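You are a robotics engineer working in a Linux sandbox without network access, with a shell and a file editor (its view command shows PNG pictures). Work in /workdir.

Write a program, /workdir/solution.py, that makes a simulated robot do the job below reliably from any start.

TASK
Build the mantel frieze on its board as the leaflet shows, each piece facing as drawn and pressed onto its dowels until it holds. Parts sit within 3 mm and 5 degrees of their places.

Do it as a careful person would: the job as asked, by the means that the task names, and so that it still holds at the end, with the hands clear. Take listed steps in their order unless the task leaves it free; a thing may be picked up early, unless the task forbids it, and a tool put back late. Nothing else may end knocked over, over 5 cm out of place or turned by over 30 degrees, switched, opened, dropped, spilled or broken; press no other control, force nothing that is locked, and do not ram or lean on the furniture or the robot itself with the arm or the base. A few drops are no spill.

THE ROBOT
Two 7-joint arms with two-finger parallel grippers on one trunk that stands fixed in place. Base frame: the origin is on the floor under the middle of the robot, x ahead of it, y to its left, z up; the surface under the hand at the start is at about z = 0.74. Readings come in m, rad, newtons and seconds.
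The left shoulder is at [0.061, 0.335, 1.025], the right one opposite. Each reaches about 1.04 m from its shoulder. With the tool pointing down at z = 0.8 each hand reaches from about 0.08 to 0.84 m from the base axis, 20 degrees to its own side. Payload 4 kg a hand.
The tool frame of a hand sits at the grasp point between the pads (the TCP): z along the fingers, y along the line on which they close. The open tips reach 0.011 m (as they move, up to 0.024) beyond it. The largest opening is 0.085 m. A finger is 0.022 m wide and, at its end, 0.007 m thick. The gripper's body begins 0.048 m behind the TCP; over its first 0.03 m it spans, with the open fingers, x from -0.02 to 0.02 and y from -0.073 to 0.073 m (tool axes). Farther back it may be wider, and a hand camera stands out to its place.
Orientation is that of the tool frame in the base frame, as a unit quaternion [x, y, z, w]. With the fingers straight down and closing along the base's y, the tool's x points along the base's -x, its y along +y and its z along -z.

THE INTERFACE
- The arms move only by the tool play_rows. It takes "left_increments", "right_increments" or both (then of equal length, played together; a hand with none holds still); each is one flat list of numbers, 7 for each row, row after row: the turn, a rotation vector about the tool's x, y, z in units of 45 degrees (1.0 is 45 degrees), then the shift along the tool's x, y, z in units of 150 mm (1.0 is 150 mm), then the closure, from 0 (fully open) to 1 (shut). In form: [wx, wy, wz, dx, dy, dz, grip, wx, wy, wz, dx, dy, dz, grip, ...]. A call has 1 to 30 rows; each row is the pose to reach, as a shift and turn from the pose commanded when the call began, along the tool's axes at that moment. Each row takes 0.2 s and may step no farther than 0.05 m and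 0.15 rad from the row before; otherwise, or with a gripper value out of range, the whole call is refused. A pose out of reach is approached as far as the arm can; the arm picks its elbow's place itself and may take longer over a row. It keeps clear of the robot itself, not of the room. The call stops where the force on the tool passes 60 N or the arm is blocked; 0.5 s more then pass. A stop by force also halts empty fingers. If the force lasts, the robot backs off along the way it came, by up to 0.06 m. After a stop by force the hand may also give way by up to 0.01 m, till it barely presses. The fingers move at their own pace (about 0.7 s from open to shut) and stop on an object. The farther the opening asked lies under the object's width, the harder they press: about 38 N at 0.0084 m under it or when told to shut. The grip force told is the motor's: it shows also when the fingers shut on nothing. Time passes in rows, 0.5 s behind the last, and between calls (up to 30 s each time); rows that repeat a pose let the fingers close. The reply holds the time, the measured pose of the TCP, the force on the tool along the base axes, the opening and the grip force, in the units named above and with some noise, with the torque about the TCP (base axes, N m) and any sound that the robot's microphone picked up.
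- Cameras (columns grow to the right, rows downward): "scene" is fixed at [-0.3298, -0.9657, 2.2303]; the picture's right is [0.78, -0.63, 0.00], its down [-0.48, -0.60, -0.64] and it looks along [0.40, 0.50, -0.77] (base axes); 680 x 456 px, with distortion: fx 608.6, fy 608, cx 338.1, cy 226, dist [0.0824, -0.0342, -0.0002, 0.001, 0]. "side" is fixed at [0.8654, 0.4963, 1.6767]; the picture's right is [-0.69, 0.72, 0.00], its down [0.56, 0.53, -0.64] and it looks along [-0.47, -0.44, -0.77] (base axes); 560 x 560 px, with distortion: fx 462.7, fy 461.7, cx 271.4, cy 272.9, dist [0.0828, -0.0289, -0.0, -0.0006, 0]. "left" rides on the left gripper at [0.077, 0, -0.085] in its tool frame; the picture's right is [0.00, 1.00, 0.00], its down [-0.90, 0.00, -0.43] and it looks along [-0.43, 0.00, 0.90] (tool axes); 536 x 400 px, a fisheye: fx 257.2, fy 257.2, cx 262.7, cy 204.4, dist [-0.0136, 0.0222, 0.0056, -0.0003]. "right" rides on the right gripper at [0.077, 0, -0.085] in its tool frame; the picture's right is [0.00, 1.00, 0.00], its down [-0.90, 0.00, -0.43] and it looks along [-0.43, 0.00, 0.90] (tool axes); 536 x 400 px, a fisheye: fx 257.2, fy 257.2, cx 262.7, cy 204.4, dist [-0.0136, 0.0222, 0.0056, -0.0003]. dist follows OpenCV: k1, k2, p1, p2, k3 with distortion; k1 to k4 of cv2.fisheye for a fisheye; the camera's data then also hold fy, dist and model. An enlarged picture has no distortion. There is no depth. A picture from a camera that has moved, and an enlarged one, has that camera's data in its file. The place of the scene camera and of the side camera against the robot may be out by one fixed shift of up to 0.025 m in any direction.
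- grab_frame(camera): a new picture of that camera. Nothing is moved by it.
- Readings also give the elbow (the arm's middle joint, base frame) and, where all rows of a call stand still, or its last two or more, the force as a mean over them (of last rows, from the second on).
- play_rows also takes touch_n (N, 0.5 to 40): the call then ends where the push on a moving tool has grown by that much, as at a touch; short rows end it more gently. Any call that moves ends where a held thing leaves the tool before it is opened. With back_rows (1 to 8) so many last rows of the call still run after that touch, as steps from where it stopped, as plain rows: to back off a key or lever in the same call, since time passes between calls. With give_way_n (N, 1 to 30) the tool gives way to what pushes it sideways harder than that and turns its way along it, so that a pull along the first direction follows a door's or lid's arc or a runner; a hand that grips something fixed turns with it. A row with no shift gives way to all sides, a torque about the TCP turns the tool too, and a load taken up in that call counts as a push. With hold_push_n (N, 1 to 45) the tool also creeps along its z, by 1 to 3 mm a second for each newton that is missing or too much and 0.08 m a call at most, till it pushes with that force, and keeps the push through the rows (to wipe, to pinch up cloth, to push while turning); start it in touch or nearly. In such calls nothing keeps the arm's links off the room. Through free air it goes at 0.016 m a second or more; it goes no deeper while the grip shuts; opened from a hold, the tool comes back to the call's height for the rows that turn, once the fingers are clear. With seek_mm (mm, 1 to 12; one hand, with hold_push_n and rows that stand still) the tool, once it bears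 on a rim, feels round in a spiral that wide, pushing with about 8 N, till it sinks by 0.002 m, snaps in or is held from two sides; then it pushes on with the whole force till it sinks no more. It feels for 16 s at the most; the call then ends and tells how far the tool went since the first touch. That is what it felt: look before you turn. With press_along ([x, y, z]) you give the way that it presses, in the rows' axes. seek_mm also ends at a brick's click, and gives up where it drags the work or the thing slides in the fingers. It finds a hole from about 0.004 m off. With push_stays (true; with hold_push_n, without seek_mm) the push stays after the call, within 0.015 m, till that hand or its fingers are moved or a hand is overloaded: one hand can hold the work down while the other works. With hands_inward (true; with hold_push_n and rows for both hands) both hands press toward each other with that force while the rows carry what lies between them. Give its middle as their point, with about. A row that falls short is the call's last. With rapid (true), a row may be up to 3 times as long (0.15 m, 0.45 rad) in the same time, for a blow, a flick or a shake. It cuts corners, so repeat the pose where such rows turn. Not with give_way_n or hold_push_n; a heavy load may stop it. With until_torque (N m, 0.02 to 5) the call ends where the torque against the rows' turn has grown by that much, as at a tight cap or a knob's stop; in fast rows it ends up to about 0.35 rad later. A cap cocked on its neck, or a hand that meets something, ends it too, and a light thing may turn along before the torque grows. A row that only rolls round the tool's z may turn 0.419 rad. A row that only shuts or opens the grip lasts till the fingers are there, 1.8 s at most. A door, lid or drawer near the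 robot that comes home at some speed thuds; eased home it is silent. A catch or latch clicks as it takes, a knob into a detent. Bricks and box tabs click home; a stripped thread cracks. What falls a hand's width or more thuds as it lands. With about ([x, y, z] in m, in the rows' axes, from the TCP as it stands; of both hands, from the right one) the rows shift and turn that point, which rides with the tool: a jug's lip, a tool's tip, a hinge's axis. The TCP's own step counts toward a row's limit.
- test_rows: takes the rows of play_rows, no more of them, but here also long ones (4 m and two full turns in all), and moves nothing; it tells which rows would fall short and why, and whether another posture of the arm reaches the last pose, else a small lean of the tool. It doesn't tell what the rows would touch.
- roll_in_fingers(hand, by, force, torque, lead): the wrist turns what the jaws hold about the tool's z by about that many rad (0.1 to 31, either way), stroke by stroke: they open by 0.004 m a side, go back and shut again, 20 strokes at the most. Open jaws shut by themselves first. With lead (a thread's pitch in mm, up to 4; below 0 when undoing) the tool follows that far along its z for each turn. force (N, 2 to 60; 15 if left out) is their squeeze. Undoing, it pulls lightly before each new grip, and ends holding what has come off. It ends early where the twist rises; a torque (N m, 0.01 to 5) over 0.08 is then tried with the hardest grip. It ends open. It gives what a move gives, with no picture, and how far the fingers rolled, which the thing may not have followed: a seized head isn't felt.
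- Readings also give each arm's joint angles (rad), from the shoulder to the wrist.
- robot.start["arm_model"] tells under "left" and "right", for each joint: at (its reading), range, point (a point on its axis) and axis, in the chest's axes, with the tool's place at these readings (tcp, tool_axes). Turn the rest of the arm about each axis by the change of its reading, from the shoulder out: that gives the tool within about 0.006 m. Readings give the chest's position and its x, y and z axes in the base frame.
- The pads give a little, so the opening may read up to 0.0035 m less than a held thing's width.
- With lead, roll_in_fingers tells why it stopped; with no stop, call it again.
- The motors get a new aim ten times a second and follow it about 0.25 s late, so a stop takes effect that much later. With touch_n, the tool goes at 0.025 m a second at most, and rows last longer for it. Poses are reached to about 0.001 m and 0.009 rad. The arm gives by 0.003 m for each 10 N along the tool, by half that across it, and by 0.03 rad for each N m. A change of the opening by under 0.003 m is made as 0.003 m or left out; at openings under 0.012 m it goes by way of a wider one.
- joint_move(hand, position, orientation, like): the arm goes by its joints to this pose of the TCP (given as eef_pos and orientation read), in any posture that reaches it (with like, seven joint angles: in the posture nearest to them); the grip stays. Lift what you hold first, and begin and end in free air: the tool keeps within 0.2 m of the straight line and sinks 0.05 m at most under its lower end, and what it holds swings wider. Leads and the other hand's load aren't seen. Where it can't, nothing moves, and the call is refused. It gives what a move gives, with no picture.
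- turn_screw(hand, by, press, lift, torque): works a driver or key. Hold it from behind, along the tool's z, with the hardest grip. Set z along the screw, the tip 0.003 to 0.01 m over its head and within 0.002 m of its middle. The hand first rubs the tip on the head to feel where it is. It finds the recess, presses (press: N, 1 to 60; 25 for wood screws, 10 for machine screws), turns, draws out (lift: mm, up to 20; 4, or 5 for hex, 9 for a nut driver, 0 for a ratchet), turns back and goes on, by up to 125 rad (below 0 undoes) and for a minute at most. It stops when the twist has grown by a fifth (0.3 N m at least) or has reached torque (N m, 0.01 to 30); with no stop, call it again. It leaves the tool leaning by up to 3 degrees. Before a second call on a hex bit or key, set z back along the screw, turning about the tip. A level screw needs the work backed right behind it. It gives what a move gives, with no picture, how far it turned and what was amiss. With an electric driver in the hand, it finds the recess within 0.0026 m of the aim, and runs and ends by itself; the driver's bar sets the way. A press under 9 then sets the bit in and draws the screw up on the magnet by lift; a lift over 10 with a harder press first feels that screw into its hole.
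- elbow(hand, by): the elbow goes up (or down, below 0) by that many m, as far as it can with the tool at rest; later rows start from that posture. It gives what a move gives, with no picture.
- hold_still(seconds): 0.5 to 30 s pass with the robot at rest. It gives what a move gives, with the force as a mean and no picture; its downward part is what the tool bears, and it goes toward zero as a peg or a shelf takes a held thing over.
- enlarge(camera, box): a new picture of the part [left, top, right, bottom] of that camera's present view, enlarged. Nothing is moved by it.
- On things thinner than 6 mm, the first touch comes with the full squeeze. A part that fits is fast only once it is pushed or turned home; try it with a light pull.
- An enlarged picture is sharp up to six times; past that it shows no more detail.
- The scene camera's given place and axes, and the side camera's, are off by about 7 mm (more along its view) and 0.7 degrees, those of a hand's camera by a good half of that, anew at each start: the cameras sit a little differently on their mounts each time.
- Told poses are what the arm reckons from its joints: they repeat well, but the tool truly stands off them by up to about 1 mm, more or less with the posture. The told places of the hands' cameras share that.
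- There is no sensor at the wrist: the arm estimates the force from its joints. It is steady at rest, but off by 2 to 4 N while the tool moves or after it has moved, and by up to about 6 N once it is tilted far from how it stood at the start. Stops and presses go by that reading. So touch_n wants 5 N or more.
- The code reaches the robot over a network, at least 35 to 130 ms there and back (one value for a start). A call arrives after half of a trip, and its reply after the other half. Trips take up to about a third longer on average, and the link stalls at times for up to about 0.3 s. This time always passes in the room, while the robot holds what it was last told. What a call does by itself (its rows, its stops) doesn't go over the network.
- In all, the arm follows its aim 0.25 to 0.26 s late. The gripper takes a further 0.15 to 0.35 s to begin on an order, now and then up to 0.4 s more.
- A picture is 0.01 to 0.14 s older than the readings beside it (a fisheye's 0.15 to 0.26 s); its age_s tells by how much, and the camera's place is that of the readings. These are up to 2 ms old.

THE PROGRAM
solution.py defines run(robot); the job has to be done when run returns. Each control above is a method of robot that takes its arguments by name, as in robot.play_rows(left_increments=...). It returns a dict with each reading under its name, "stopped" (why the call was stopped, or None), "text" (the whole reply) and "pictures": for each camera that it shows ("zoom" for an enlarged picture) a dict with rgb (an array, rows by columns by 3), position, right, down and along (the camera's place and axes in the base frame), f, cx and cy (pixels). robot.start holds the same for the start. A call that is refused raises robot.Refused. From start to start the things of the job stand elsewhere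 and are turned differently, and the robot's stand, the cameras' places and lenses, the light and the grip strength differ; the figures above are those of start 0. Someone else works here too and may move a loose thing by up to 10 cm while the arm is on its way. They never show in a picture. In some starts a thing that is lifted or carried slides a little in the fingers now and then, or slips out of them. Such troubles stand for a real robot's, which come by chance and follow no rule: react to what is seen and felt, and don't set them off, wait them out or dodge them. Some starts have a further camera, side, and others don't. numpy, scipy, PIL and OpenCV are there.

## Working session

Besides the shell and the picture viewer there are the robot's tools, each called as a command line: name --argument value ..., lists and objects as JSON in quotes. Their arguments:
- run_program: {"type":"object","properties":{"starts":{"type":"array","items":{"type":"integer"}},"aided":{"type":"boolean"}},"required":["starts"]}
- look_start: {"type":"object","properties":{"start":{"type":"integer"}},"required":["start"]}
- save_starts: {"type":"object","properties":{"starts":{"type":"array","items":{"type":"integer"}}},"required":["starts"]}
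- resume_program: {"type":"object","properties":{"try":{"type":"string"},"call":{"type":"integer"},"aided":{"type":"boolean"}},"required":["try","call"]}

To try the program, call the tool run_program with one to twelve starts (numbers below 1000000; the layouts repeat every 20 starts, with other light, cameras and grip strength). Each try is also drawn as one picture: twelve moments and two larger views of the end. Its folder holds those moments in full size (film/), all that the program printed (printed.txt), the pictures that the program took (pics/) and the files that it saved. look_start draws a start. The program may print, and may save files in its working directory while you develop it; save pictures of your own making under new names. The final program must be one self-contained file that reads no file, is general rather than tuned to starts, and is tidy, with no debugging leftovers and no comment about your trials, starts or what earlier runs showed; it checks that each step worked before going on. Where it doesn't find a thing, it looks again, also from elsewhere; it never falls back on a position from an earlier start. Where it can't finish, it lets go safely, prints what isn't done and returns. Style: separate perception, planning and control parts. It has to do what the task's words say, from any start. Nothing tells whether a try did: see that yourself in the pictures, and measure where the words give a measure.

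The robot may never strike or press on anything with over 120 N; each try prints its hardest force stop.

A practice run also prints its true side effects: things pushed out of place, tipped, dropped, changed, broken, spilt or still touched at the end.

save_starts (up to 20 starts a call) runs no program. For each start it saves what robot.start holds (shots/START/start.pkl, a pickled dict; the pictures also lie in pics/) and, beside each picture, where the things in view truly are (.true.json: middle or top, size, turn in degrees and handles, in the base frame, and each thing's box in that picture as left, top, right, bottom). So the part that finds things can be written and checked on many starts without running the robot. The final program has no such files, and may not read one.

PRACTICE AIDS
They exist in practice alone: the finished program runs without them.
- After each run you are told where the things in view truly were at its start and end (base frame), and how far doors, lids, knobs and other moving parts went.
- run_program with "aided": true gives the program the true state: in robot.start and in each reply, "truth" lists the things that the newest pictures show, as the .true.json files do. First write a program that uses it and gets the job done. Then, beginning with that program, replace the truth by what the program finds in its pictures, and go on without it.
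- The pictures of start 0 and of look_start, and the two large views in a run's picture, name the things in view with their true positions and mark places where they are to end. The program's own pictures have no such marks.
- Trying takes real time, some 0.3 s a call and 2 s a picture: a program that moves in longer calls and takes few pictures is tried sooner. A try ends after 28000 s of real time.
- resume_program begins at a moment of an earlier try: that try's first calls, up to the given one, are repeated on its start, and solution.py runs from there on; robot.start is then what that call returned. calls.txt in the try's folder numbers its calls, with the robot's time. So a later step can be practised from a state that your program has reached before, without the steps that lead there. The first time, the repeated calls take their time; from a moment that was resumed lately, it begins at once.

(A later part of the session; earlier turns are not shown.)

```bash
cd /workdir; cat src/70_job.py 2>/dev/null || cat src/70_job*
```

```text
# ======================================================================================
# Control, part 2: moving about, and looking
# ======================================================================================

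class Scout:
    """Moves the hands through free air, and uses their cameras to learn the scene."""

    SURVEY = ((0.40, 0.47, 0, -8), (0.40, 0.18, 0, -8),         # the camera's x and y; yaw, pitch
              (0.66, 0.10, 180, -12), (0.66, 0.50, 180, -12))
    SURVEY_HEIGHT = 1.16
    WIDE = box_corners((-0.75, -1.0, 1), (0.75, 0.55, 1))        # in the camera's frame
    CALIBRATION = ((170, 0, 0.11), (80, -15, 0.13), (0, 0, 0.13),    # yaw, pitch; y on the board
                   (0, -25, 0.03), (0, 22, 0.05))
    SLANT = 1.1     # of the line of sight to a strip's end or side
    EASY_POSTURE = (-0.8, 0.4, 0.0, 1.9, 0.0, 1.1, 0.0)

    def __init__(self, body, scene, planner):
        self.body, self.scene, self.planner = body, scene, planner

    def go(self, arm, goal, tolerance=5 * MM):
        arrived = self.body.play(arm, self.planner.route(arm, goal) + [goal] * 2)
        miss = to_twist(inverse(goal) @ arm.pose)
        if not arrived or max(np.linalg.norm(miss[:3]), 0.1 * np.linalg.norm(miss[3:])) > tolerance:
            self.planner.failures.append((arm, goal))
            raise Setback(f"the {arm.name} hand did not get to its pose")

    def park(self, arm):
        if np.linalg.norm(arm.aim[:3, 3] - arm.home[:3, 3]) > 0.03:
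            self.go(arm, arm.home, 0.03)

    def make_ready(self, arm):
        """Clear the other arm out of the way, and unwind this one if its shoulder has flipped."""
        if not self.body.other(arm).load:
            self.park(self.body.other(arm))
        if not arm.load and (np.abs(arm.joints[[0, 2]]).max() > 2.2 or arm.joints[1] < -0.3):
            self.park(arm)
            self.body.change_posture(arm, self.EASY_POSTURE)

    def take_viewpoint(self, arms, target, distance, sight=-EZ, **wishes):
        """Bring the camera of the arm that suits best to look at the target; returns that arm."""
        choices = [(*self.planner.viewpoint(arm, target, distance, sight, **wishes), arm) for arm in arms]
        _, tool, arm = min(choices, key=lambda choice: choice[0])
        if tool is None:
            raise Setback("there is no pose to look from")
        self.make_ready(arm)
        self.go(arm, tool, 0.02)
        return arm

    def look_at(self, target, distance, field, sight=-EZ, **wishes):
        """A picture of the field, which is a set of points round the target."""
        return self.body.look(self.take_viewpoint(self.body.arms, target, distance, sight, **wishes), field)

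    def survey(self, nudge):
        """Wide pictures of the whole table, as {arm: views}."""
        views = {arm: [] for arm in self.body.arms}
        for arm in self.body.arms:
            self.make_ready(arm)
            arm.opening = MAX_OPENING       # shut fingers would hide the middle of the picture
            for x, y, yaw, pitch in self.SURVEY:
                tool = hand_pose((0, 0, 0), yaw * DEG, pitch * DEG)
                tool[:3, 3] = np.add((x, y * arm.side, self.SURVEY_HEIGHT), nudge) - (tool @ arm.mount)[:3, 3]
                self.go(arm, arm.reach.pulled_in(tool), 0.03)
                views[arm].append(self.body.look_ahead(arm, self.WIDE, 4 * MM))
            change = table_warmth(views[arm])
            arm.table_warmth += change
            for view in views[arm]:
                view.warmth -= change
        return views

    def calibrate(self, arm):
        """Find how the camera truly sits on the hand, from pictures of the board's dowels."""
        views, fits = [], []
        for yaw, pitch, y in self.CALIBRATION:
            board = self.scene.board
            target = board[:3, 3] + EY * y * arm.side
            attitude = hand_pose((0, 0, 0), yaw * DEG * arm.side, pitch * DEG)
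            self.take_viewpoint([arm], target, 0.21, attitude[:3, :3] @ CLEAR_SIGHT, attitude=attitude)
            view = self.body.look(arm, target + box_corners((-0.1, -0.1, 0), (0.1, 0.1, 0)))
            ways = [board] if fits else [board, board @ turn(EZ, np.pi)]
            fit = max((fit_board(view, way) for way in ways), key=lambda fit: fit.matches[0].weights.sum())
            if len(fit.matches[0].points) >= 12:
                views.append(view)
                fits.append(fit)
                self.scene.board = fit.pose
        if len(fits) < 4:
            raise Setback("the board's dowels did not show")
        mount, board, scatter = solve_mount(views, fits, arm.mount, self.scene.board)
        if scatter > 2:
            raise Setback("the pictures of the board did not agree")
        arm.mount, arm.board = mount, board

    def take_bearings(self, nudge):
        """Learn the whole scene; the nudge shifts the survey's viewpoints."""
        scene, survey = self.scene, self.survey(nudge)
        views = [view for arm_views in survey.values() for view in arm_views]
        overview = Overview(views, scene.table_height)
        scene.board = overview.board()
        if scene.board is None:
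            raise Setback("the board was not found")
        scene.stand = overview.stand(scene.board)
        if not scene.stand:
            raise Setback("the leaflet's stand was not found")
        for arm in self.body.arms[::-1]:
            self.calibrate(arm)
            for view in survey[arm]:
                view.camera = view.tool @ arm.mount
        middle = np.mean([arm.board[:3, 3] for arm in self.body.arms], 0)
        scene.board = shift(*middle) @ turn(EZ, heading(arm.board))
        scene.table_height = middle[2] - BOARD_THICKNESS * MM
        overview = Overview(views, scene.table_height)
        scene.table_outline = overview.table_outline()
        scene.stand = overview.stand(scene.board) or scene.stand
        refresh(scene, views, scene.table_outline.min(0), scene.table_outline.max(0))

    def survey_again(self, nudge):
        scene, views = self.scene, [view for arm_views in self.survey(nudge).values() for view in arm_views]
        doubted = [piece for piece in scene.loose if scene.surplus(piece.kind) > 0]
        refresh(scene, views, scene.table_outline.min(0), scene.table_outline.max(0), doubted)
        scene.blocked, scene.is_stale = [], False

    def whole_view(self, piece, border=0.025):
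        """A picture of the piece with a border round it, and the corners of that field."""
        corners = apply(piece.pose, box_corners(piece.kind.low - border, piece.kind.high + border))
        if piece.kind.is_long:
            return self.look_at(piece.middle, 0.275 + border, corners, wide=piece.pose[:3, 1]), corners
        return self.look_at(piece.middle, 0.175 + border, corners), corners

    def easiest(self, spots):
        """Points, each with the level direction it faces, in order of how easy they are to look at."""
        def effort(spot):
            point, sight = spot[0], -EZ - self.SLANT * spot[1]
            return min(self.planner.viewpoint(arm, point, 0.19, sight)[0] for arm in self.body.arms)

        return sorted(spots, key=effort)

    def look_aslant(self, point, outward):
        field = point + box_corners((-0.035,) * 3, (0.035,) * 3)
        return self.look_at(point, 0.19, field, -EZ - self.SLANT * outward)

    def ends(self, strip):
        along = unit(strip.pose[:3, 1] * (1, 1, 0))
        return self.easiest([(strip.middle + way * strip.kind.high[1], way) for way in (along, -along)])

    def find_holes(self, band, view):
        """Learn which face of the band has the holes: from the view at hand, or else from its sides."""
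        if read_holes(self.scene, view, band):
            return
        along, across = band.pose[:3, 1], unit(np.cross(EZ, band.pose[:3, 1]))
        spots = [(band.middle + y * MM * along, way) for _, y in BAND.holes for way in (across, -across)]
        for spot in self.easiest(spots):
            if read_holes(self.scene, self.look_aslant(*spot), band):
                return

    def read_strip(self, strip, view):
        """Learn which strip this is, how it lies and which way it faces."""
        for end in self.ends(strip):
            if read_profile(strip, self.look_aslant(*end), [view], self.scene.table_height) > 0.9:
                break
        if strip.kind is BAND:
            self.find_holes(strip, view)

    def inspect(self, piece):
        """Identify a piece on the table anew from close by; returns what is found in its stead."""
        scene, (view, corners) = self.scene, self.whole_view(piece)
        low, high = corners.min(0)[:2] - 0.03, corners.max(0)[:2] + 0.03
        found = refresh(scene, [view], low, high, [piece])
        found = [new for new in found if new.distance_to(piece.middle) < 0.01]
        for new in found:
            if new.kind.is_long:
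                self.read_strip(new, view)
            new.inspected = True
        if any(scene.surplus(kind) < 0 for kind in LONG_KINDS):
            refresh(scene, [view], low, high)       # two strips side by side may have been taken for one
        return [new for new in found if new in scene.pieces]

    def look_round(self, point, radius, sights):
        """Pictures, along each of these lines of sight, of the table round this point."""
        point = np.r_[point[:2], self.scene.table_height + 0.012]
        field = point + box_corners((-radius, -radius, 0), (radius, radius, 0))
        return [self.look_at(point, 2 * radius, field, sight) for sight in sights]

    def seek(self, lost):
        """Look for a piece that has been moved, or has fallen, near where it was."""
        self.scene.forget([lost])
        if lost.kind.is_long:
            self.seek_strip(lost)
        else:
            views = self.look_round(lost.middle, 0.15, [(0, 0.35, -1), (0.35, 0, -1), (0, -0.35, -1)])
            search(self.scene, views, lost.kind, lost.middle, 0.15)

    def seek_strip(self, lost):
        """A strip that does not lie free on the table is made out from one of its ends."""
        scene, kind = self.scene, lost.kind
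        lost.pose = kind.settled(lost.pose, scene.table_height)
        view, corners = self.whole_view(lost, 0.08)
        found = refresh(scene, [view], corners.min(0)[:2], corners.max(0)[:2])
        strips = [piece for piece in found if piece.kind.is_long]
        if any(gap_round(scene, piece) > 5 * MM for piece in strips):
            return
        scene.forget(found)
        for end, outward in self.ends((strips or [lost])[0]):
            views = self.look_round(end, 0.11, [-EZ - ahead * outward + aside * np.cross(EZ, outward)
                                                for ahead, aside in ((0.3, 0.35), (0.8, 0), (0.3, -0.35))])
            piece = add_fallen(scene, views, kind, end, outward)
            if piece:
                break
        else:
            scene.pieces += strips
            return
        if piece.askew:
            views.append(self.whole_view(piece)[0])
            rough, piece.pose = piece.pose, fit_freely(scene, views, piece, 4 * MM, end).pose
            if not is_possible(scene, piece):
                piece.pose = rough
            if kind is BAND:
                self.find_holes(piece, views[-1])

    def search_further(self, kind):
        """Look for a piece that the scene lacks: each step of this generator looks somewhere else."""
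        yield self.survey_again((0.03, 0, -0.02))
        for x, y in ((0.04, 0), (-0.06, 0), (-0.16, 0)) if kind.is_long else ((0, 0.17), (0, 0), (0, -0.17)):
            yield self.seek(Piece(kind, self.scene.board @ shift(x, y)))
        yield self.survey_again((-0.03, 0.04, -0.04))

    def candidates(self, kind):
        """The likeliest loose pieces of this kind, or else those that may have been taken for another."""
        loose = sorted(self.scene.loose, key=lambda piece: -piece.score)
        return ([piece for piece in loose if piece.kind is kind][:len(self.scene.free_slots(kind))]
                or [piece for piece in loose if piece.kind.is_long == kind.is_long
                    and self.scene.surplus(piece.kind) > 0 and not piece.inspected and not piece.askew])

    def find(self, kind, near):
        """A loose piece of this kind that has just been seen from close by, or None."""
        searches = self.search_further(kind)
        for _ in range(30):
            if not self.candidates(kind) and not any(self.candidates(kind) for _ in searches):
                break
            piece = min(self.candidates(kind),
                        key=lambda piece: (not piece.askew, np.linalg.norm(piece.middle - near)))
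            if piece.askew and piece.inspected:
                piece.inspected = False     # whatever is done next may shift it
                return piece
            found = [] if piece.askew else self.inspect(piece)
            for new in found:
                if new.kind is kind:
                    return new
            if not found:
                self.seek(piece)
        return None


# ======================================================================================
# Control, part 3: handling one piece
# ======================================================================================

class Handler:
    """Picks a piece up, sets it down or onto its dowels, and presses it home."""

    CLOSE = box_corners((-0.7, -0.65, 1), (0.7, 0.65, 1))        # in the camera's frame
    HOVER = 35 * MM
    OVER_DOWELS = (DOWEL_HEIGHT + 2.5) * MM
    SEATED = 3.5 * MM           # a piece that has dropped onto its dowels stands lower than this
    ASIDE = 2.5 * MM            # a piece comes down this much farther from its neighbours
    GIVE = 0.15 * MM            # by this much the hand gives way to each newton from the side
    PRESS_FORCE = 42.0

    def __init__(self, body, scene, planner, scout):
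        self.body, self.scene, self.planner, self.scout = body, scene, planner, scout

    def over(self, tool):
        """The pose that the fingers come down from: above, and square to the line they close on."""
        return shift(*self.HOVER * unit(EZ - tool[2, 1] * tool[:3, 1])) @ tool

    def approach(self, arm, tool, width):
        self.scout.make_ready(arm)
        arm.opening = min(width + FINGER_SLACK, MAX_OPENING)
        self.scout.go(arm, self.over(tool))

    def grasp(self, arm, piece, tool, width):
        self.body.glide(arm, tool, step=0.005, touch_n=9)
        if np.linalg.norm(arm.pose[:3, 3] - tool[:3, 3]) > 3 * MM:
            self.planner.failures.append((arm, tool))
            raise Setback(f"the fingers met something on their way to the {piece.kind.name}")
        self.body.set_fingers(arm, 0.0)
        if not -3.5 * MM < arm.width - width < 2 * MM:
            self.planner.failures.append((arm, tool))
            raise Setback(f"the fingers did not close on the {piece.kind.name} as they should")
        arm.load, arm.hold, arm.load_width = piece, inverse(piece.pose) @ tool, width
< truncated lines 289-329 >
...          end = piece.middle + piece.pose[:3, 1] * 0.19 * np.sign(piece.pose[1, 1] * observer.side)
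            view = self.body.look(observer, end + box_corners((-0.06, -0.06, -0.05), (0.06, 0.06, 0.03)))
            view.camera = scene.board @ inverse(board_in_view(scene, view, observer.board, end)) @ view.camera
            views.append(view)
        fit = locate_held(scene, views, piece, tool, may_have_slid)
        if fit.support < FOUND and not may_have_slid:
            fit = locate_held(scene, views, piece, tool, True)
        if fit.support < FOUND:
            raise Setback(f"the {piece.kind.name} does not lie in the fingers as it should")
        piece.pose, arm.hold = fit.pose, inverse(fit.pose) @ tool
        return views[0]

    def carry(self, arm, goal):
        self.scout.go(arm, goal @ arm.hold)
        self.check_load(arm)

    def shift_load(self, arm, goal, **options):
        """A short move that takes the load from its measured pose to the goal."""
        self.body.glide(arm, goal @ inverse(arm.load.pose) @ arm.aim, step=0.008, **options)
        self.check_load(arm)

    def set_down(self, arm, goal):
        piece = arm.load
        self.carry(arm, shift(z=self.HOVER) @ goal)
        self.sight_load(arm, False, may_have_slid=True)
        self.shift_load(arm, shift(z=self.HOVER) @ goal, rest=0)
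        self.shift_load(arm, shift(z=-1 * MM) @ goal, touch_n=8)
        if piece.middle[2] - apply(goal, piece.kind.middle)[2] > 5 * MM:
            self.scene.blocked.append((goal, piece.kind.boxes))
            self.scene.is_stale = True
            raise Setback(f"something is in the way under the {piece.kind.name}")
        piece.pose = shift(*(piece.middle - apply(goal, piece.kind.middle))[:2]) @ goal
        self.release(arm)

    def pass_on(self, move):
        """Carry the load to where the other hand takes it, and draw back."""
        giver, taker, piece = move.arm, move.onward.arm, move.piece
        self.carry(giver, move.goal)
        self.sight_load(giver, False, may_have_slid=True)
        tool = piece.pose @ move.onward.hold
        self.scout.make_ready(taker)
        taker.opening = min(move.onward.width + FINGER_SLACK, MAX_OPENING)
        self.scout.go(taker, tool @ STAND_OFF)
        try:
            self.body.glide(taker, tool @ shift(z=-self.HOVER), rest=0)
            self.grasp(taker, piece, tool, move.onward.width)
        finally:
            idle = giver if taker.load else taker
            idle.load = None
            self.body.set_fingers(idle, max(idle.opening, idle.width + FINGER_SLACK))
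            self.body.glide(idle, idle.aim @ STAND_OFF, step=0.012)
        self.scout.park(giver)

    def empty(self, arm):
        """Get rid of whatever is between the fingers: a load is left on a free part of the table."""
        piece = arm.load
        if piece:
            self.body.set_fingers(arm, 0.0)
            piece.pose = arm.pose @ inverse(arm.hold)
            if arm.width > 6 * MM:
                self.scout.make_ready(arm)
                goal = self.planner.resting_place(arm)
                if goal is not None:
                    self.scout.go(arm, shift(z=self.HOVER) @ goal @ arm.hold, 0.01)
                self.body.glide(arm, shift(z=-self.HOVER - 0.015) @ arm.aim, step=0.005, touch_n=7)
                piece.pose = arm.pose @ inverse(arm.hold)
            arm.load = None
        if arm.opening == 0 and arm.width > 3 * MM:
            self.release(arm)

    def hole_offsets(self, piece, place):
        """How far the piece's holes stand from where they would be at that place, in its axes."""
        holes = np.c_[piece.kind.holes * MM, np.zeros(len(piece.kind.holes))]
        return apply(inverse(place) @ piece.pose, holes) - holes

    def line_up(self, arm, goal, observer):
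        """Bring the holes of the load, which has just been sighted, to where they are at the goal."""
        for _ in range(3):
            self.shift_load(arm, goal)
            if not observer:
                return
            self.sight_load(arm, True, observer)
            if np.abs(self.hole_offsets(arm.load, goal)[:, :2]).max() < 0.6 * MM:
                return

    def slide_on(self, arm, goal):
        """Lower the load onto its dowels.  Where it sticks, give way to the side and wriggle it."""
        tare, tool = arm.force, shift(z=-1 * MM) @ goal @ inverse(arm.load.pose) @ arm.aim
        self.body.glide(arm, tool, step=0.008, touch_n=14, pressing=True)
        for radius in (0.5 * MM, 1.0 * MM):
            height = arm.pose[2, 3] - tool[2, 3]
            if height < self.SEATED + 1 * MM:
                break
            middle = shift(*(arm.force - tare)[:2] * self.GIVE, max(height - 6.5 * MM, 0)) @ tool
            wriggle = [shift(*point) @ middle for point in circle(radius, 6)]
            self.body.play(arm, [middle, *wriggle, middle, middle], pressing=True)
        self.ease_off(arm)
        self.check_load(arm)

    def insert(self, move):
        """Bring the load over its dowels by eye, and slide it onto them."""
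        scene, arm, piece = self.scene, move.arm, move.arm.load
        kind, place = piece.kind, inverse(scene.board) @ move.goal

        def over(height, aside=0.0):
            return scene.board @ shift(x=aside * kind.away, z=height) @ place

        beside = [other.kind.high[2] for other in scene.placed if abs(other.slot[0, 3] - place[0, 3]) < 0.045]
        clear = max(beside, default=DOWEL_HEIGHT * MM) + 0.014
        self.carry(arm, over(clear, self.ASIDE))
        observer = self.body.other(arm) if kind.is_long else None
        if observer:
            end = apply(over(0.02), (0, 0.2 * observer.side * np.sign(move.goal[1, 1]), 0))
            self.scout.take_viewpoint([observer], end, 0.19, (0.3 * -kind.away, -0.6 * observer.side, -1))
        self.sight_load(arm, True, observer, may_have_slid=True)
        self.shift_load(arm, over(clear, self.ASIDE), rest=0)
        self.shift_load(arm, over(self.OVER_DOWELS, self.ASIDE), touch_n=10)
        self.sight_load(arm, True, observer)
        self.body.snapped = False
        for _ in range(4):
            if self.planner.clearance(arm, over(0)[None])[0] < -0.5 * MM:
                raise Setback(f"the {kind.name} has slid too far in the fingers")
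            self.line_up(arm, over(self.OVER_DOWELS), observer)
            self.slide_on(arm, over(0))
            if self.is_seated(arm, place, observer) or not self.draw_off(arm, place, observer):
                break
        else:
            raise Setback(f"the {kind.name} does not go onto its dowels")
        piece.slot, piece.pose = move.slot, scene.board @ move.slot
        self.release(arm)

    def is_seated(self, arm, place, observer):
        """Whether the load sits low on the dowels of this place on the board."""
        if self.body.snapped:
            return True
        self.sight_load(arm, True, observer)
        offsets = np.abs(self.hole_offsets(arm.load, self.scene.board @ place)).max(0)
        return self.body.snapped or (offsets[2] < self.SEATED and offsets[:2].max() < 4 * MM)

    def draw_off(self, arm, place, observer):
        """Raise the load just clear of its dowels.  If it clings to them, lower it and return False."""
        height = self.hole_offsets(arm.load, self.scene.board @ place)[:, 2].min()
        self.body.glide(arm, shift(z=np.clip(self.OVER_DOWELS - height, 2 * MM, 6 * MM)) @ arm.aim)
        view = self.sight_load(arm, True, observer)
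        height = self.hole_offsets(arm.load, self.scene.board @ place)[:, 2].min()
        rise = board_rise(self.scene, view, arm.board, arm.load.middle, height)
        clings = rise > 2.5 * MM or height - rise < self.SEATED
        if clings:
            self.body.glide(arm, shift(z=-max(rise, 0)) @ arm.pose, step=0.002, pressing=True)
        return not clings

    def point_at(self, arm, tool):
        """Shut the fingers in free air, and bring them just over this pose."""
        self.scout.make_ready(arm)
        if arm.opening > 0:
            self.body.glide(arm, self.planner.clear_above(arm), rest=0)
            self.body.set_fingers(arm, 0.0)
        self.scout.go(arm, shift(z=0.008) @ tool)

    def drag(self, piece):
        """Bear lightly on a piece that cannot be gripped where it lies, and slide it over the table."""
        choice = self.planner.drag(piece)
        if choice is None:
            raise Setback(f"there is no way to bring the {piece.kind.name} to its place")
        arm, tool, way = choice
        self.point_at(arm, tool)
        self.body.glide(arm, shift(z=-0.008) @ tool, step=0.004, touch_n=6)
        bearing = shift(z=-2.5 * MM) @ arm.pose
        stroke = straight(bearing, way @ bearing, 0.006)
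        self.body.play(arm, [bearing, bearing, *stroke, stroke[-1]], pressing=True)
        self.body.glide(arm, shift(z=self.HOVER) @ arm.aim, step=0.012)
        piece.pose = way @ piece.pose

    def push(self, arm, tool):
        """Bear down at this pose with growing force; True if the piece is heard or felt to be home."""
        body = self.body
        body.glide(arm, shift(z=4 * MM) @ tool)
        tare, force = arm.force, np.zeros(3)
        lean_on = np.array([0, 0, -3.0 * MM])
        while body.glide(arm, shift(*lean_on) @ tool, step=0.004, pressing=True) and not body.snapped:
            force = arm.force - tare
            if force[2] > self.PRESS_FORCE or lean_on[2] < -0.04:
                break
            deeper = np.clip((self.PRESS_FORCE + 3 - force[2]) * 0.4, 2, 5) * MM
            lean_on += np.r_[force[:2] * self.GIVE, -deeper]
        is_down = force[2] > self.PRESS_FORCE and abs(arm.pose[2, 3] - tool[2, 3]) < 2.5 * MM
        body.glide(arm, shift(z=0.012) @ tool, step=0.01, rest=1)
        return is_down or body.snapped

    def press(self, piece):
        """Press a piece that sits on its dowels: in the middle, and if need be toward its ends."""
        reach = 0.8 * np.abs(piece.kind.holes).max(0) * MM
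        is_home = []
        for offset in (0 * reach, reach, -reach):
            choice = None if self.body.snapped else self.planner.press_pose(piece, offset)
            if choice:
                self.point_at(*choice)
                is_home.append(self.push(*choice))
        piece.holds = self.body.snapped or any(is_home[-1:])
        if not piece.holds:
            piece.slot = None
            raise Setback(f"the {piece.kind.name} does not go home")


# ======================================================================================
# The job
# ======================================================================================

class Job:
    """Works through the leaflet, one step at a time, and recovers from setbacks."""

    PATIENCE = 30       # steps for one piece

    def __init__(self, robot):
        self.body, self.scene = Body(robot), Scene()
        self.planner = Planner(self.scene, self.body.arms)
        self.scout = Scout(self.body, self.scene, self.planner)
        self.handler = Handler(self.body, self.scene, self.planner, self.scout)
        self.focus = np.array([0.5, 0.0, 0.75])     # where a piece was last taken or left
        self.piece = None                           # the piece in work

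    def missing(self):
        """The kinds of the pieces that do not yet hold on the board, in the leaflet's order."""
        done = [piece.kind for piece in self.scene.pieces if piece.holds]
        return [kind for kind in LEAFLET_ORDER for _ in range(len(kind.slots) - done.count(kind))]

    def move_one(self, kind):
        """Bring a piece of this kind onto its dowels or one stage nearer to them, or make room for it."""
        piece = self.scout.find(kind, self.focus)
        if piece is None:
            raise GiveUp(f"no {kind.name} is to be found")
        self.focus = piece.middle
        move = self.planner.next_move(piece) or self.planner.handover(piece) or self.make_room(piece)
        self.piece = move.piece if move else piece
        if move is None:
            self.handler.drag(piece)
            return
        self.handler.pick(move)
        if move.onward:
            self.handler.pass_on(move)
            move = move.onward
        if move.slot is None:
            self.handler.set_down(move.arm, move.goal)
            self.focus = piece.middle
        else:
            self.handler.insert(move)

    def make_room(self, piece):
        """A move that takes a neighbour away from a piece that the fingers cannot get at, or None."""
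        for neighbour in self.planner.crowding(piece):
            for other in [neighbour] if neighbour.askew else self.scout.inspect(neighbour):
                move = self.planner.move_aside(other, piece)
                if move:
                    return move
        return None

    def recover(self):
        """After a setback: empty the hands, and look for the piece that was in work."""
        for arm in self.body.arms:
            self.handler.empty(arm)
        if self.piece and self.piece.slot is None:
            self.focus = self.piece.middle
            self.scout.seek(self.piece)
        self.piece = None

    def step(self, attempt):
        unpressed = [piece for piece in self.scene.placed if not piece.holds]
        if self.scene.table_outline is None:
            self.scout.take_bearings(np.array([0.02, 0.02, -0.01]) * (attempt % 4))
        elif unpressed:
            self.piece = unpressed[0]
            self.handler.press(self.piece)
        elif self.scene.is_stale:
            self.scout.survey_again((0, 0, 0))
        else:
            self.move_one(self.missing()[0])
        self.piece = None

    def fit_next(self):
        """Work on until one more piece holds."""
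        count, trouble = len(self.missing()), None
        for attempt in range(self.PATIENCE):
            try:
                if trouble:
                    self.recover()
                self.step(attempt)
                trouble = None
            except TROUBLES as setback:
                trouble = setback
            if len(self.missing()) < count:
                return
        raise GiveUp(trouble or f"the {self.missing()[0].name} gets no nearer to its place")

    def build(self):
        while self.missing():
            self.fit_next()

    def clear_hands(self):
        for arm in sorted(self.body.arms, key=lambda arm: arm.load is None):
            for _ in range(3):
                try:
                    self.handler.empty(arm)
                    self.scout.park(arm)
                    break
                except TROUBLES as setback:
                    print(f"While clearing the hands: {setback}.")


def run(robot):
    job = Job(robot)
    try:
        job.build()
        print("The frieze is built, and every piece holds.")
    except GiveUp as reason:
        missing = ", ".join(kind.name for kind in job.missing())
        print(f"Not finished: {reason}. Still to be fitted: {missing}.")
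    job.clear_hands()
```

```bash
cd /workdir; sed -n 286,332p src/70_job.py; cat src/39_fallen.py src/39z_track.py
```

```text
            self.planner.failures.append((arm, tool))
            raise Setback(f"the fingers did not close on the {piece.kind.name} as they should")
        arm.load, arm.hold, arm.load_width = piece, inverse(piece.pose) @ tool, width

    def check_load(self, arm):
        arm.load.pose = arm.pose @ inverse(arm.hold)
        if arm.width < arm.load_width - 4.5 * MM:
            raise Setback(f"the {arm.load.kind.name} slipped in the fingers")

    def pick(self, move):
        arm, piece = move.arm, move.piece
        grip = inverse(piece.pose) @ move.start @ move.hold
        self.approach(arm, piece.pose @ grip, move.width)
        if not track(self.scene, self.body.look_ahead(arm, self.CLOSE), piece):
            raise Setback(f"the {piece.kind.name} is not where it was")
        piece.pose = piece.pose @ grip @ inverse(move.hold)
        self.body.glide(arm, self.over(piece.pose @ move.hold), rest=0)
        self.grasp(arm, piece, piece.pose @ move.hold, move.width)
        piece.askew = False
        self.body.glide(arm, shift(z=self.HOVER) @ arm.aim, step=0.012, rest=0)
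        self.check_load(arm)

    def ease_off(self, arm):
        """Take back the part of a downward move that only loaded the arm."""
        overtravel = arm.pose[2, 3] - arm.aim[2, 3]
        if overtravel > 1.5 * MM:
            self.body.glide(arm, shift(z=overtravel - 0.5 * MM) @ arm.aim, rest=0)

    def release(self, arm):
        """Open the fingers a little, and draw them up off the piece."""
        arm.load = None
        self.body.set_fingers(arm, arm.width + FINGER_SLACK)
        self.body.glide(arm, self.over(arm.aim), step=0.012, rest=0)

    def sight_load(self, arm, at_board, observer=None, may_have_slid=False):
        """Measure the load's pose, and the board's beside it; returns the arm's own view."""
        scene, piece = self.scene, arm.load
        self.check_load(arm)
        views = [self.body.look_ahead(arm, self.CLOSE)]
        tool = views[0].tool
        if at_board:
            scene.set_board(board_in_view(scene, views[0], arm.board, piece.middle))
        if observer:
            end = piece.middle + piece.pose[:3, 1] * 0.19 * np.sign(piece.pose[1, 1] * observer.side)
            view = self.body.look(observer, end + box_corners((-0.06, -0.06, -0.05), (0.06, 0.06, 0.03)))
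            view.camera = scene.board @ inverse(board_in_view(scene, view, observer.board, end)) @ view.camera
            views.append(view)
# ======================================================================================
# Perception, part 5: a piece that has fallen, and may lie on anything at any angle
# ======================================================================================

FOUND = 0.4         # share of a shape's edges that a picture has to bear out
LEANING = 4 * MM    # a piece may lean on what seems to be this near


class EdgeMap:
    """The edges of one picture that the known scene does not explain, laid onto a level plane."""

    CELL = 1.5 * MM
    DIRECTIONS = 8
    CHANCE = 0.2        # what a wrong guess scores

    def __init__(self, view, scene, centre, radius):
        self.view = view
        self.grid, fine = (Grid(centre[:2] - radius, centre[:2] + radius, cell, centre[2])
                           for cell in (self.CELL, self.CELL / 3))
        colours = fine.lay(view, view.smooth)
        dy, dx = np.gradient(colours, axis=(0, 1))
        contrast = 2 * np.sqrt((dx ** 2 + dy ** 2).sum(2)) / (np.linalg.norm(colours, axis=2) + 60)
        along = 0.5 * np.arctan2(2 * (dx * dy).sum(2), (dx ** 2 - dy ** 2).sum(2)) + np.pi / 2
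        wood = grown(fine.lay(view, view.warmth) > 0.36, 2)
        unclear = self._known(scene, fine.shape) | ~fine.seen(view, scene.stand_blockers())
        fresh = wood & ~np.take_along_axis(unclear, self._layer(along)[None], 0)[0]
        strength, layers = (np.clip((contrast - 0.03) / 0.07, 0, 1) * fresh).astype(np.float32), []
        self.edges = strength[::3, ::3]
        for angle, mask in zip(np.arange(self.DIRECTIONS) * np.pi / self.DIRECTIONS, unclear):
            layer = np.where(mask, self.CHANCE, strength * np.cos(along - angle) ** 8).astype(np.float32)
            layer = cv2.GaussianBlur(cv2.dilate(layer, np.ones((4, 4), np.uint8)), (0, 0), 1.5)
            layers.append(layer[::3, ::3] - self.CHANCE)
        self.layers = np.array(layers)

    def _known(self, scene, size):
        """For each direction, the fine cells near such an edge of the board, a dowel or a known piece."""
        known = np.zeros((self.DIRECTIONS, *size), np.uint8)
        bodies = ([(piece.kind.shape, piece.pose) for piece in scene.pieces]
                  + [(BOARD_OUTLINE, scene.board @ shift(z=level)) for level in (0, FENCE_LEVEL * MM)])
        for shape, place in bodies:
            cells, angles = self._trace(shape, place)
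            column, row = np.clip((3 * cells).round().astype(int), 0, min(size) - 1).T
            for error in (-9 * DEG, 9 * DEG):
                known[self._layer(angles + error), row, column] = 1
        dowels = np.zeros(size, np.uint8)
        for x, y, radius in DOWELS:
            rings = [ring(circle(radius, 8) + (x, y), 2, z) for z in (0, DOWEL_HEIGHT)]
            points = apply(scene.board, np.vstack(rings))
            if self.view.shows(points, 0, scene.blockers(scene.placed)).any():
                fill(dowels, 3 * self._cells(points))
        return np.array([grown(layer | dowels, 4) for layer in known])

    def _cells(self, points):
        rays = points - self.view.eye
        level = self.view.eye + rays * (self.grid.height - self.view.eye[2]) / rays[..., 2:]
        return (level[..., :2] - self.grid.low) / self.CELL

    def _layer(self, angles):
        return np.round(angles / np.pi * self.DIRECTIONS).astype(int) % self.DIRECTIONS

    def _trace(self, shape, place):
        """The cells that the shape's visible edges fall on, and their directions there."""
        points, directions = shape.visible_edges(apply(inverse(place), self.view.eye))
        cells = self._cells(apply(place, points))
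        run = self._cells(apply(place, points + directions * MM)) - cells
        return cells, np.arctan2(run[:, 1], run[:, 0])

    def scores(self, shape, place, heights, slack):
        """How well the edges suit the shape, raised by each height and moved by up to slack cells."""
        cells, angles = self._trace(shape, place)
        raised = place[:3, 3] + np.outer(heights, EZ)
        parallax = np.round(self._cells(raised) - self._cells(place[:3, 3])).astype(int)
        reach = slack + np.abs(parallax).max()
        column, row = np.clip(cells.round().astype(int) - reach, 0, len(self.edges) - 2 * reach - 1).T
        windows = sliding_window_view(self.layers, (2 * reach + 1,) * 2, (1, 2))
        total = windows[self._layer(angles), row, column].sum(0)
        column, row = (parallax + reach - slack).T
        return sliding_window_view(total, (2 * slack + 1,) * 2)[row, column] / np.sqrt(len(cells) + 1)


def tumbled_attitudes(kind, outward):
    """Every way that a piece may lie, in groups that differ only a little in yaw or slope."""
    slopes = np.array([0, 7, -7] if kind.is_long else [0]) * DEG
    if kind.is_long:
        downs = [-turn(EY, roll * DEG)[:3, 2] for roll in range(-130, 131, 10)]
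        ways = (90, -90)[:3 - len(kind.symmetries)]
        groups = np.arctan2(outward[1], outward[0]) + np.add.outer(ways, np.arange(-36, 37, 3)) * DEG
    else:
        steps = np.arange(200)
        z, angles = 1 - (2 * steps + 1) / 200, steps * np.pi * (3 - np.sqrt(5)) % (2 * np.pi)
        downs = np.c_[np.sqrt(1 - z ** 2) * np.cos(angles), np.sqrt(1 - z ** 2) * np.sin(angles), z]
        downs = [*downs[angles < 2 * np.pi / len(kind.symmetries)], -EZ, EZ]
        groups = np.arange(0, 360, 12).reshape(-1, 2) * DEG
    return [[turn(EZ, yaw) @ turn(EX, slope) @ tipped_onto(down) for yaw in yaws for slope in slopes]
            for down in downs for yaws in groups]


def gap_round(scene, piece):
    """The least distance, up to a centimetre, from the piece to the other things on the table."""
    body = Boxes([(np.eye(4), piece.kind.boxes)])
    return body.gaps(piece.pose[None], scene.obstacles(without=piece), 0.01)[0]


def off_rest(scene, piece):
    """How far the piece's corners are from where they would be if it lay flat on the table."""
    corners, flat = piece.kind.hull.corners, piece.kind.settled(piece.pose, scene.table_height)
    return np.abs(apply(flat, corners) - apply(piece.pose, corners)).max()


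def is_possible(scene, piece):
    """Whether the piece lies flat or leans on something, and keeps out of all other things."""
    points, others = np.vstack([piece.outline_points(), piece.middle]), scene.near(piece, 0.08)
    solids = [(other.pose, solid) for other in others for solid in other.kind.shape.solids]
    solids += [(scene.board, Convex(box_corners(*box))) for box in (BOARD_BOX, *FENCE_BOXES)]
    intrusion = -min(solid.distance(apply(inverse(place), points)).min() for place, solid in solids)
    return (points[:, 2].min() > scene.table_height - 3 * MM and intrusion < 2.5 * MM
            and all(other.distance_to(piece.middle) > 0 for other in others)
            and (off_rest(scene, piece) < 5 * MM or gap_round(scene, piece) < LEANING))


def fit_freely(scene, views, piece, error, about):
    """Fit a piece that need not lie level; its turns are taken about the given point."""
    scale = min(np.linalg.norm(view.eye - about) / view.f for view in views)
    reach = int(np.clip(1.3 * error / scale, 4, 26))
    return fit_shape(views, piece.kind.shape, piece.pose, [error] * 3 + [error / 0.025] * 3,
                     [r for r in (reach, reach, 2 * reach // 3, reach // 3) if r > 3] + [3, 3], shift(*about),
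                     scene.blockers(scene.near(piece, 0.08)), 400)


def likely_poses(maps, kind, centre, outward, slack):
    """Poses that suit the edges near the centre, the best first, each with the point that was laid there:
    the middle of a small piece, or the outer end of a strip."""
    heights, guesses = maps[0].grid.height - centre[2] + np.arange(-20, 41, 4) * MM, []
    points = {end: kind.middle + kind.is_long * 0.19 * end * EY for end in (1, -1)}
    shapes = {end: kind.shape.thinned(point, 0.07, 260) for end, point in points.items()}
    for group in tumbled_attitudes(kind, outward):
        end = 1 if group[0][:3, 1] @ outward > 0 else -1
        totals = np.array([sum(each.scores(shapes[end], shift(*centre) @ attitude, heights, slack)
                               for each in maps) for attitude in group])
        best, level, row, column = np.unravel_index(totals.argmax(), totals.shape)
        point = centre + ((column - slack) * EdgeMap.CELL, (row - slack) * EdgeMap.CELL, heights[level])
        guesses.append((totals.max(), shift(*point) @ group[best] @ shift(*-points[end]), point))
    return [guess[1:] for guess in sorted(guesses, key=lambda guess: -guess[0])]


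def strip_merit(views, kind, fit):
    """How well the pictures bear out the fit of a strip, above all at its end face."""
    slides = np.array(list(itertools.product(np.arange(-3, 4) * 0.5 * MM, repeat=3)))
    return np.mean([match_end_face(view, kind, fit.pose, slides)[0] for view in views]) + 0.3 * fit.support


def search_window(scene, maps, kind, centre, outward):
    """The best fit of a piece of this kind near the centre, or None."""
    slacks, count, spacing = ((50, 18), 30, 5 * DEG) if kind.is_long else ((22, 10), 25, 20 * DEG)
    for slack in slacks:
        guesses = likely_poses(maps, kind, centre, outward, slack)
        centre = np.median([point for _, point in guesses[:7]], 0)
    views, fits = [each.view for each in maps], []
    for _ in range(min(count, len(guesses))):
        place, point = guesses[0]
        guesses = [guess for guess in guesses if turn_between(place, guess[0]) > spacing] or guesses
        fit = fit_freely(scene, views, Piece(kind, place), 4 * MM, point)
        piece = Piece(kind, fit.pose)
        if off_rest(scene, piece) < 12 * MM:
            flat = fit_on_table(views, kind, kind.settled(fit.pose, scene.table_height),
                                scene.blockers(scene.near(piece, 0.08)), 2 * MM)
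            fit = flat if flat.support > 0.93 * fit.support else fit
        if is_possible(scene, Piece(kind, fit.pose)):
            fits.append(fit)
    return max(fits, key=lambda fit: strip_merit(views, kind, fit) if kind.is_long else fit.evidence,
               default=None)


def find_fallen(scene, views, kind, point, outward):
    """A piece of this kind, in any pose near the point (for a strip: its outer end), or None."""
    centre = np.r_[point[:2], scene.table_height + 0.025]
    maps = [EdgeMap(view, scene, centre, 0.24) for view in views]
    places = maps[0].grid.points
    distance = np.linalg.norm(places - centre, axis=2)
    busy = cv2.GaussianBlur(sum(each.edges for each in maps), (0, 0), 10) * (distance < 0.14)
    for _ in range(1 if kind.is_long else 3):
        spot = centre if kind.is_long else places.reshape(-1, 3)[busy.argmax()]
        fit = search_window(scene, maps, kind, spot, outward)
        if fit and fit.support > FOUND + 0.15 and fit.evidence > 0.2 * kind.is_long:
            return Piece(kind, fit.pose, fit.evidence)
        busy[np.linalg.norm(places - spot, axis=2) < 0.04] = 0
    return None


# ======================================================================================
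# Perception, part 6: keeping the scene up to date
# ======================================================================================

def refresh(scene, views, low, high, doubted=()):
    """Drop the loose pieces that are gone from this part of the table, add and return new ones.
    Doubted pieces are identified anew; a strip that lies too close to others for that is taken as it was."""
    wood = WoodMap(views, scene, low, high)
    gone = [piece for piece in scene.loose if wood.lacks(piece)]
    scene.forget([*gone, *doubted])
    for piece in scene.loose:
        wood.explain(piece)
    found = wood.pieces()
    for piece in doubted:
        strips = [other for other in scene.loose + found if other.kind.is_long]
        is_taken = any(other.distance_to(piece.middle) < 3 * MM for other in strips)
        if piece.kind.is_long and piece not in gone and not is_taken:
            found.append(piece)
    scene.pieces += found
    scene.is_stale |= any(scene.surplus(piece.kind) < 0 for piece in gone if piece not in doubted)
    return found


def add_fallen(scene, views, kind, point, outward=EY):
    """Look in these views for a piece that need not lie flat; add it to the scene and return it, or None."""
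    piece = find_fallen(scene, views, kind, point, outward)
    if piece:
        piece.askew = gap_round(scene, piece) < LEANING and off_rest(scene, piece) > 2 * MM
        piece.pose = piece.pose if piece.askew else kind.settled(piece.pose, scene.table_height)
        piece.inspected = piece.askew
        scene.pieces.append(piece)
    return piece


def search(scene, views, kind, point, radius):
    """Look in these views for a small piece of this kind that the scene lacks, and add it."""
    low, high = point[:2] - radius, point[:2] + radius
    found = refresh(scene, views, low, high)
    if not any(piece.kind is kind and gap_round(scene, piece) >= 8 * MM for piece in found):
        scene.forget(found)
        add_fallen(scene, views, kind, point)
        refresh(scene, views, low, high)


def track(scene, view, piece):
    """Refine the pose of a loose piece from close by; False if it is no longer there."""
    if piece.askew:
        fit, is_wood = fit_freely(scene, [view], piece, 1.5 * MM, piece.middle), True
    else:
        blockers = scene.blockers(scene.near(piece, 0.08))
        fit = max((fit_on_table([view], piece.kind, shift(*offset) @ piece.pose, blockers, 3 * MM)
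                   for offset in ((0, 0), *circle(2.2 * MM, 6))), key=lambda fit: fit.support)
        wood = WoodMap([view], scene, piece.middle[:2] - 0.1, piece.middle[:2] + 0.1)
        is_wood = wood.compare(Piece(piece.kind, fit.pose))[1] > 0.85
    if fit.support < FOUND or not is_wood:
        return False
    piece.pose = fit.pose
    return True


def fit_board_near(scene, view, guess, focus, spread, reaches):
    """Fit the board to one view, by its dowels, its edges and the pieces on it."""
    about = [piece for piece in scene.pieces if view.shows(piece.outline_points(), -40, ()).any()]
    fixed = [piece for piece in about if piece.slot is not None]

    def match(place, reach):
        for piece in fixed:
            piece.pose = place @ piece.slot
        blockers = scene.blockers(about, 1.0 * MM)
        found = [DowelMatches(view, place, 0.35 * reach, blockers),
                 EdgeMatches(view, BOARD_OUTLINE, place, reach, blockers)]
        for piece in fixed:
            others = scene.blockers([other for other in about if other is not piece])
            found.append(EdgeMatches(view, piece.kind.shape, piece.pose, reach, others, 250))
            found[-1].points = apply(piece.slot, found[-1].points)
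        return found

    fit = Fit(match, guess, spread, reaches, shift(*focus))
    scene.set_board(scene.board)
    return fit


def board_in_view(scene, view, guess, focus):
    """The pose of the board, which lies on the table, as this view has it round the focus."""
    spread = [1.2 * MM, 1.2 * MM, 0.4 * MM, 0.0015, 0.0015, 0.003]
    return fit_board_near(scene, view, guess, focus, spread, (7, 4, 3)).pose


def board_rise(scene, view, lying, focus, suspected):
    """How far the board, which is loose between its fences, has been lifted at the focus."""
    spread = [1.2 * MM, 1.2 * MM, 2.5 * MM, 0.015, 0.008, 0.003]
    fit = max((fit_board_near(scene, view, shift(z=height) @ lying, focus, spread, (9, 5, 3))
               for height in (0, suspected)), key=lambda fit: fit.agreement.sum())
    return (apply(fit.pose @ inverse(lying), focus) - focus)[2]


def locate_held(scene, views, piece, tool, may_have_slid):
    """Fit a piece that lies flush between the pads, if need be from several first guesses."""
    def about_pads(axis, angle):
        return shift(z=0.012) @ turn(axis, angle) @ shift(z=-0.012)

    held, is_long = inverse(tool) @ piece.pose, piece.kind.is_long
    pinched = held[:3, np.abs(held[1, :3]).argmax()]
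    held = about_pads(EX, -np.arctan(pinched[2] / pinched[1])) @ held
    slides = [np.eye(4)]
    if may_have_slid:
        slides += [shift(x * MM, 0, z * MM) for x, z in ((0, 4), (0, 8), (0, 12), (0, 16), (0, 20), (0, -4),
                                                         (4, 0), (-4, 0), (4, 4), (-4, 4), (8, 0), (-8, 0))]
        slides += [about_pads(EY, angle * DEG * (0.15 if is_long else 1)) for angle in (8, -8, 16, -16)]
    spread = [3 * MM, 0.8 * MM, 3 * MM, *((0.002, 0.02) if is_long else (0.01, 0.06)), 0.015]
    blockers = scene.blockers(scene.near(piece, 0.08))
    fits = [fit_shape(views, piece.kind.shape, guess, spread, (10, 6, 4, 3), tool, blockers, 500)
            for guess in tool @ np.array(slides) @ held]
    return max(fits, key=lambda fit: fit.support + 0.03 * (fit is fits[0]))
```

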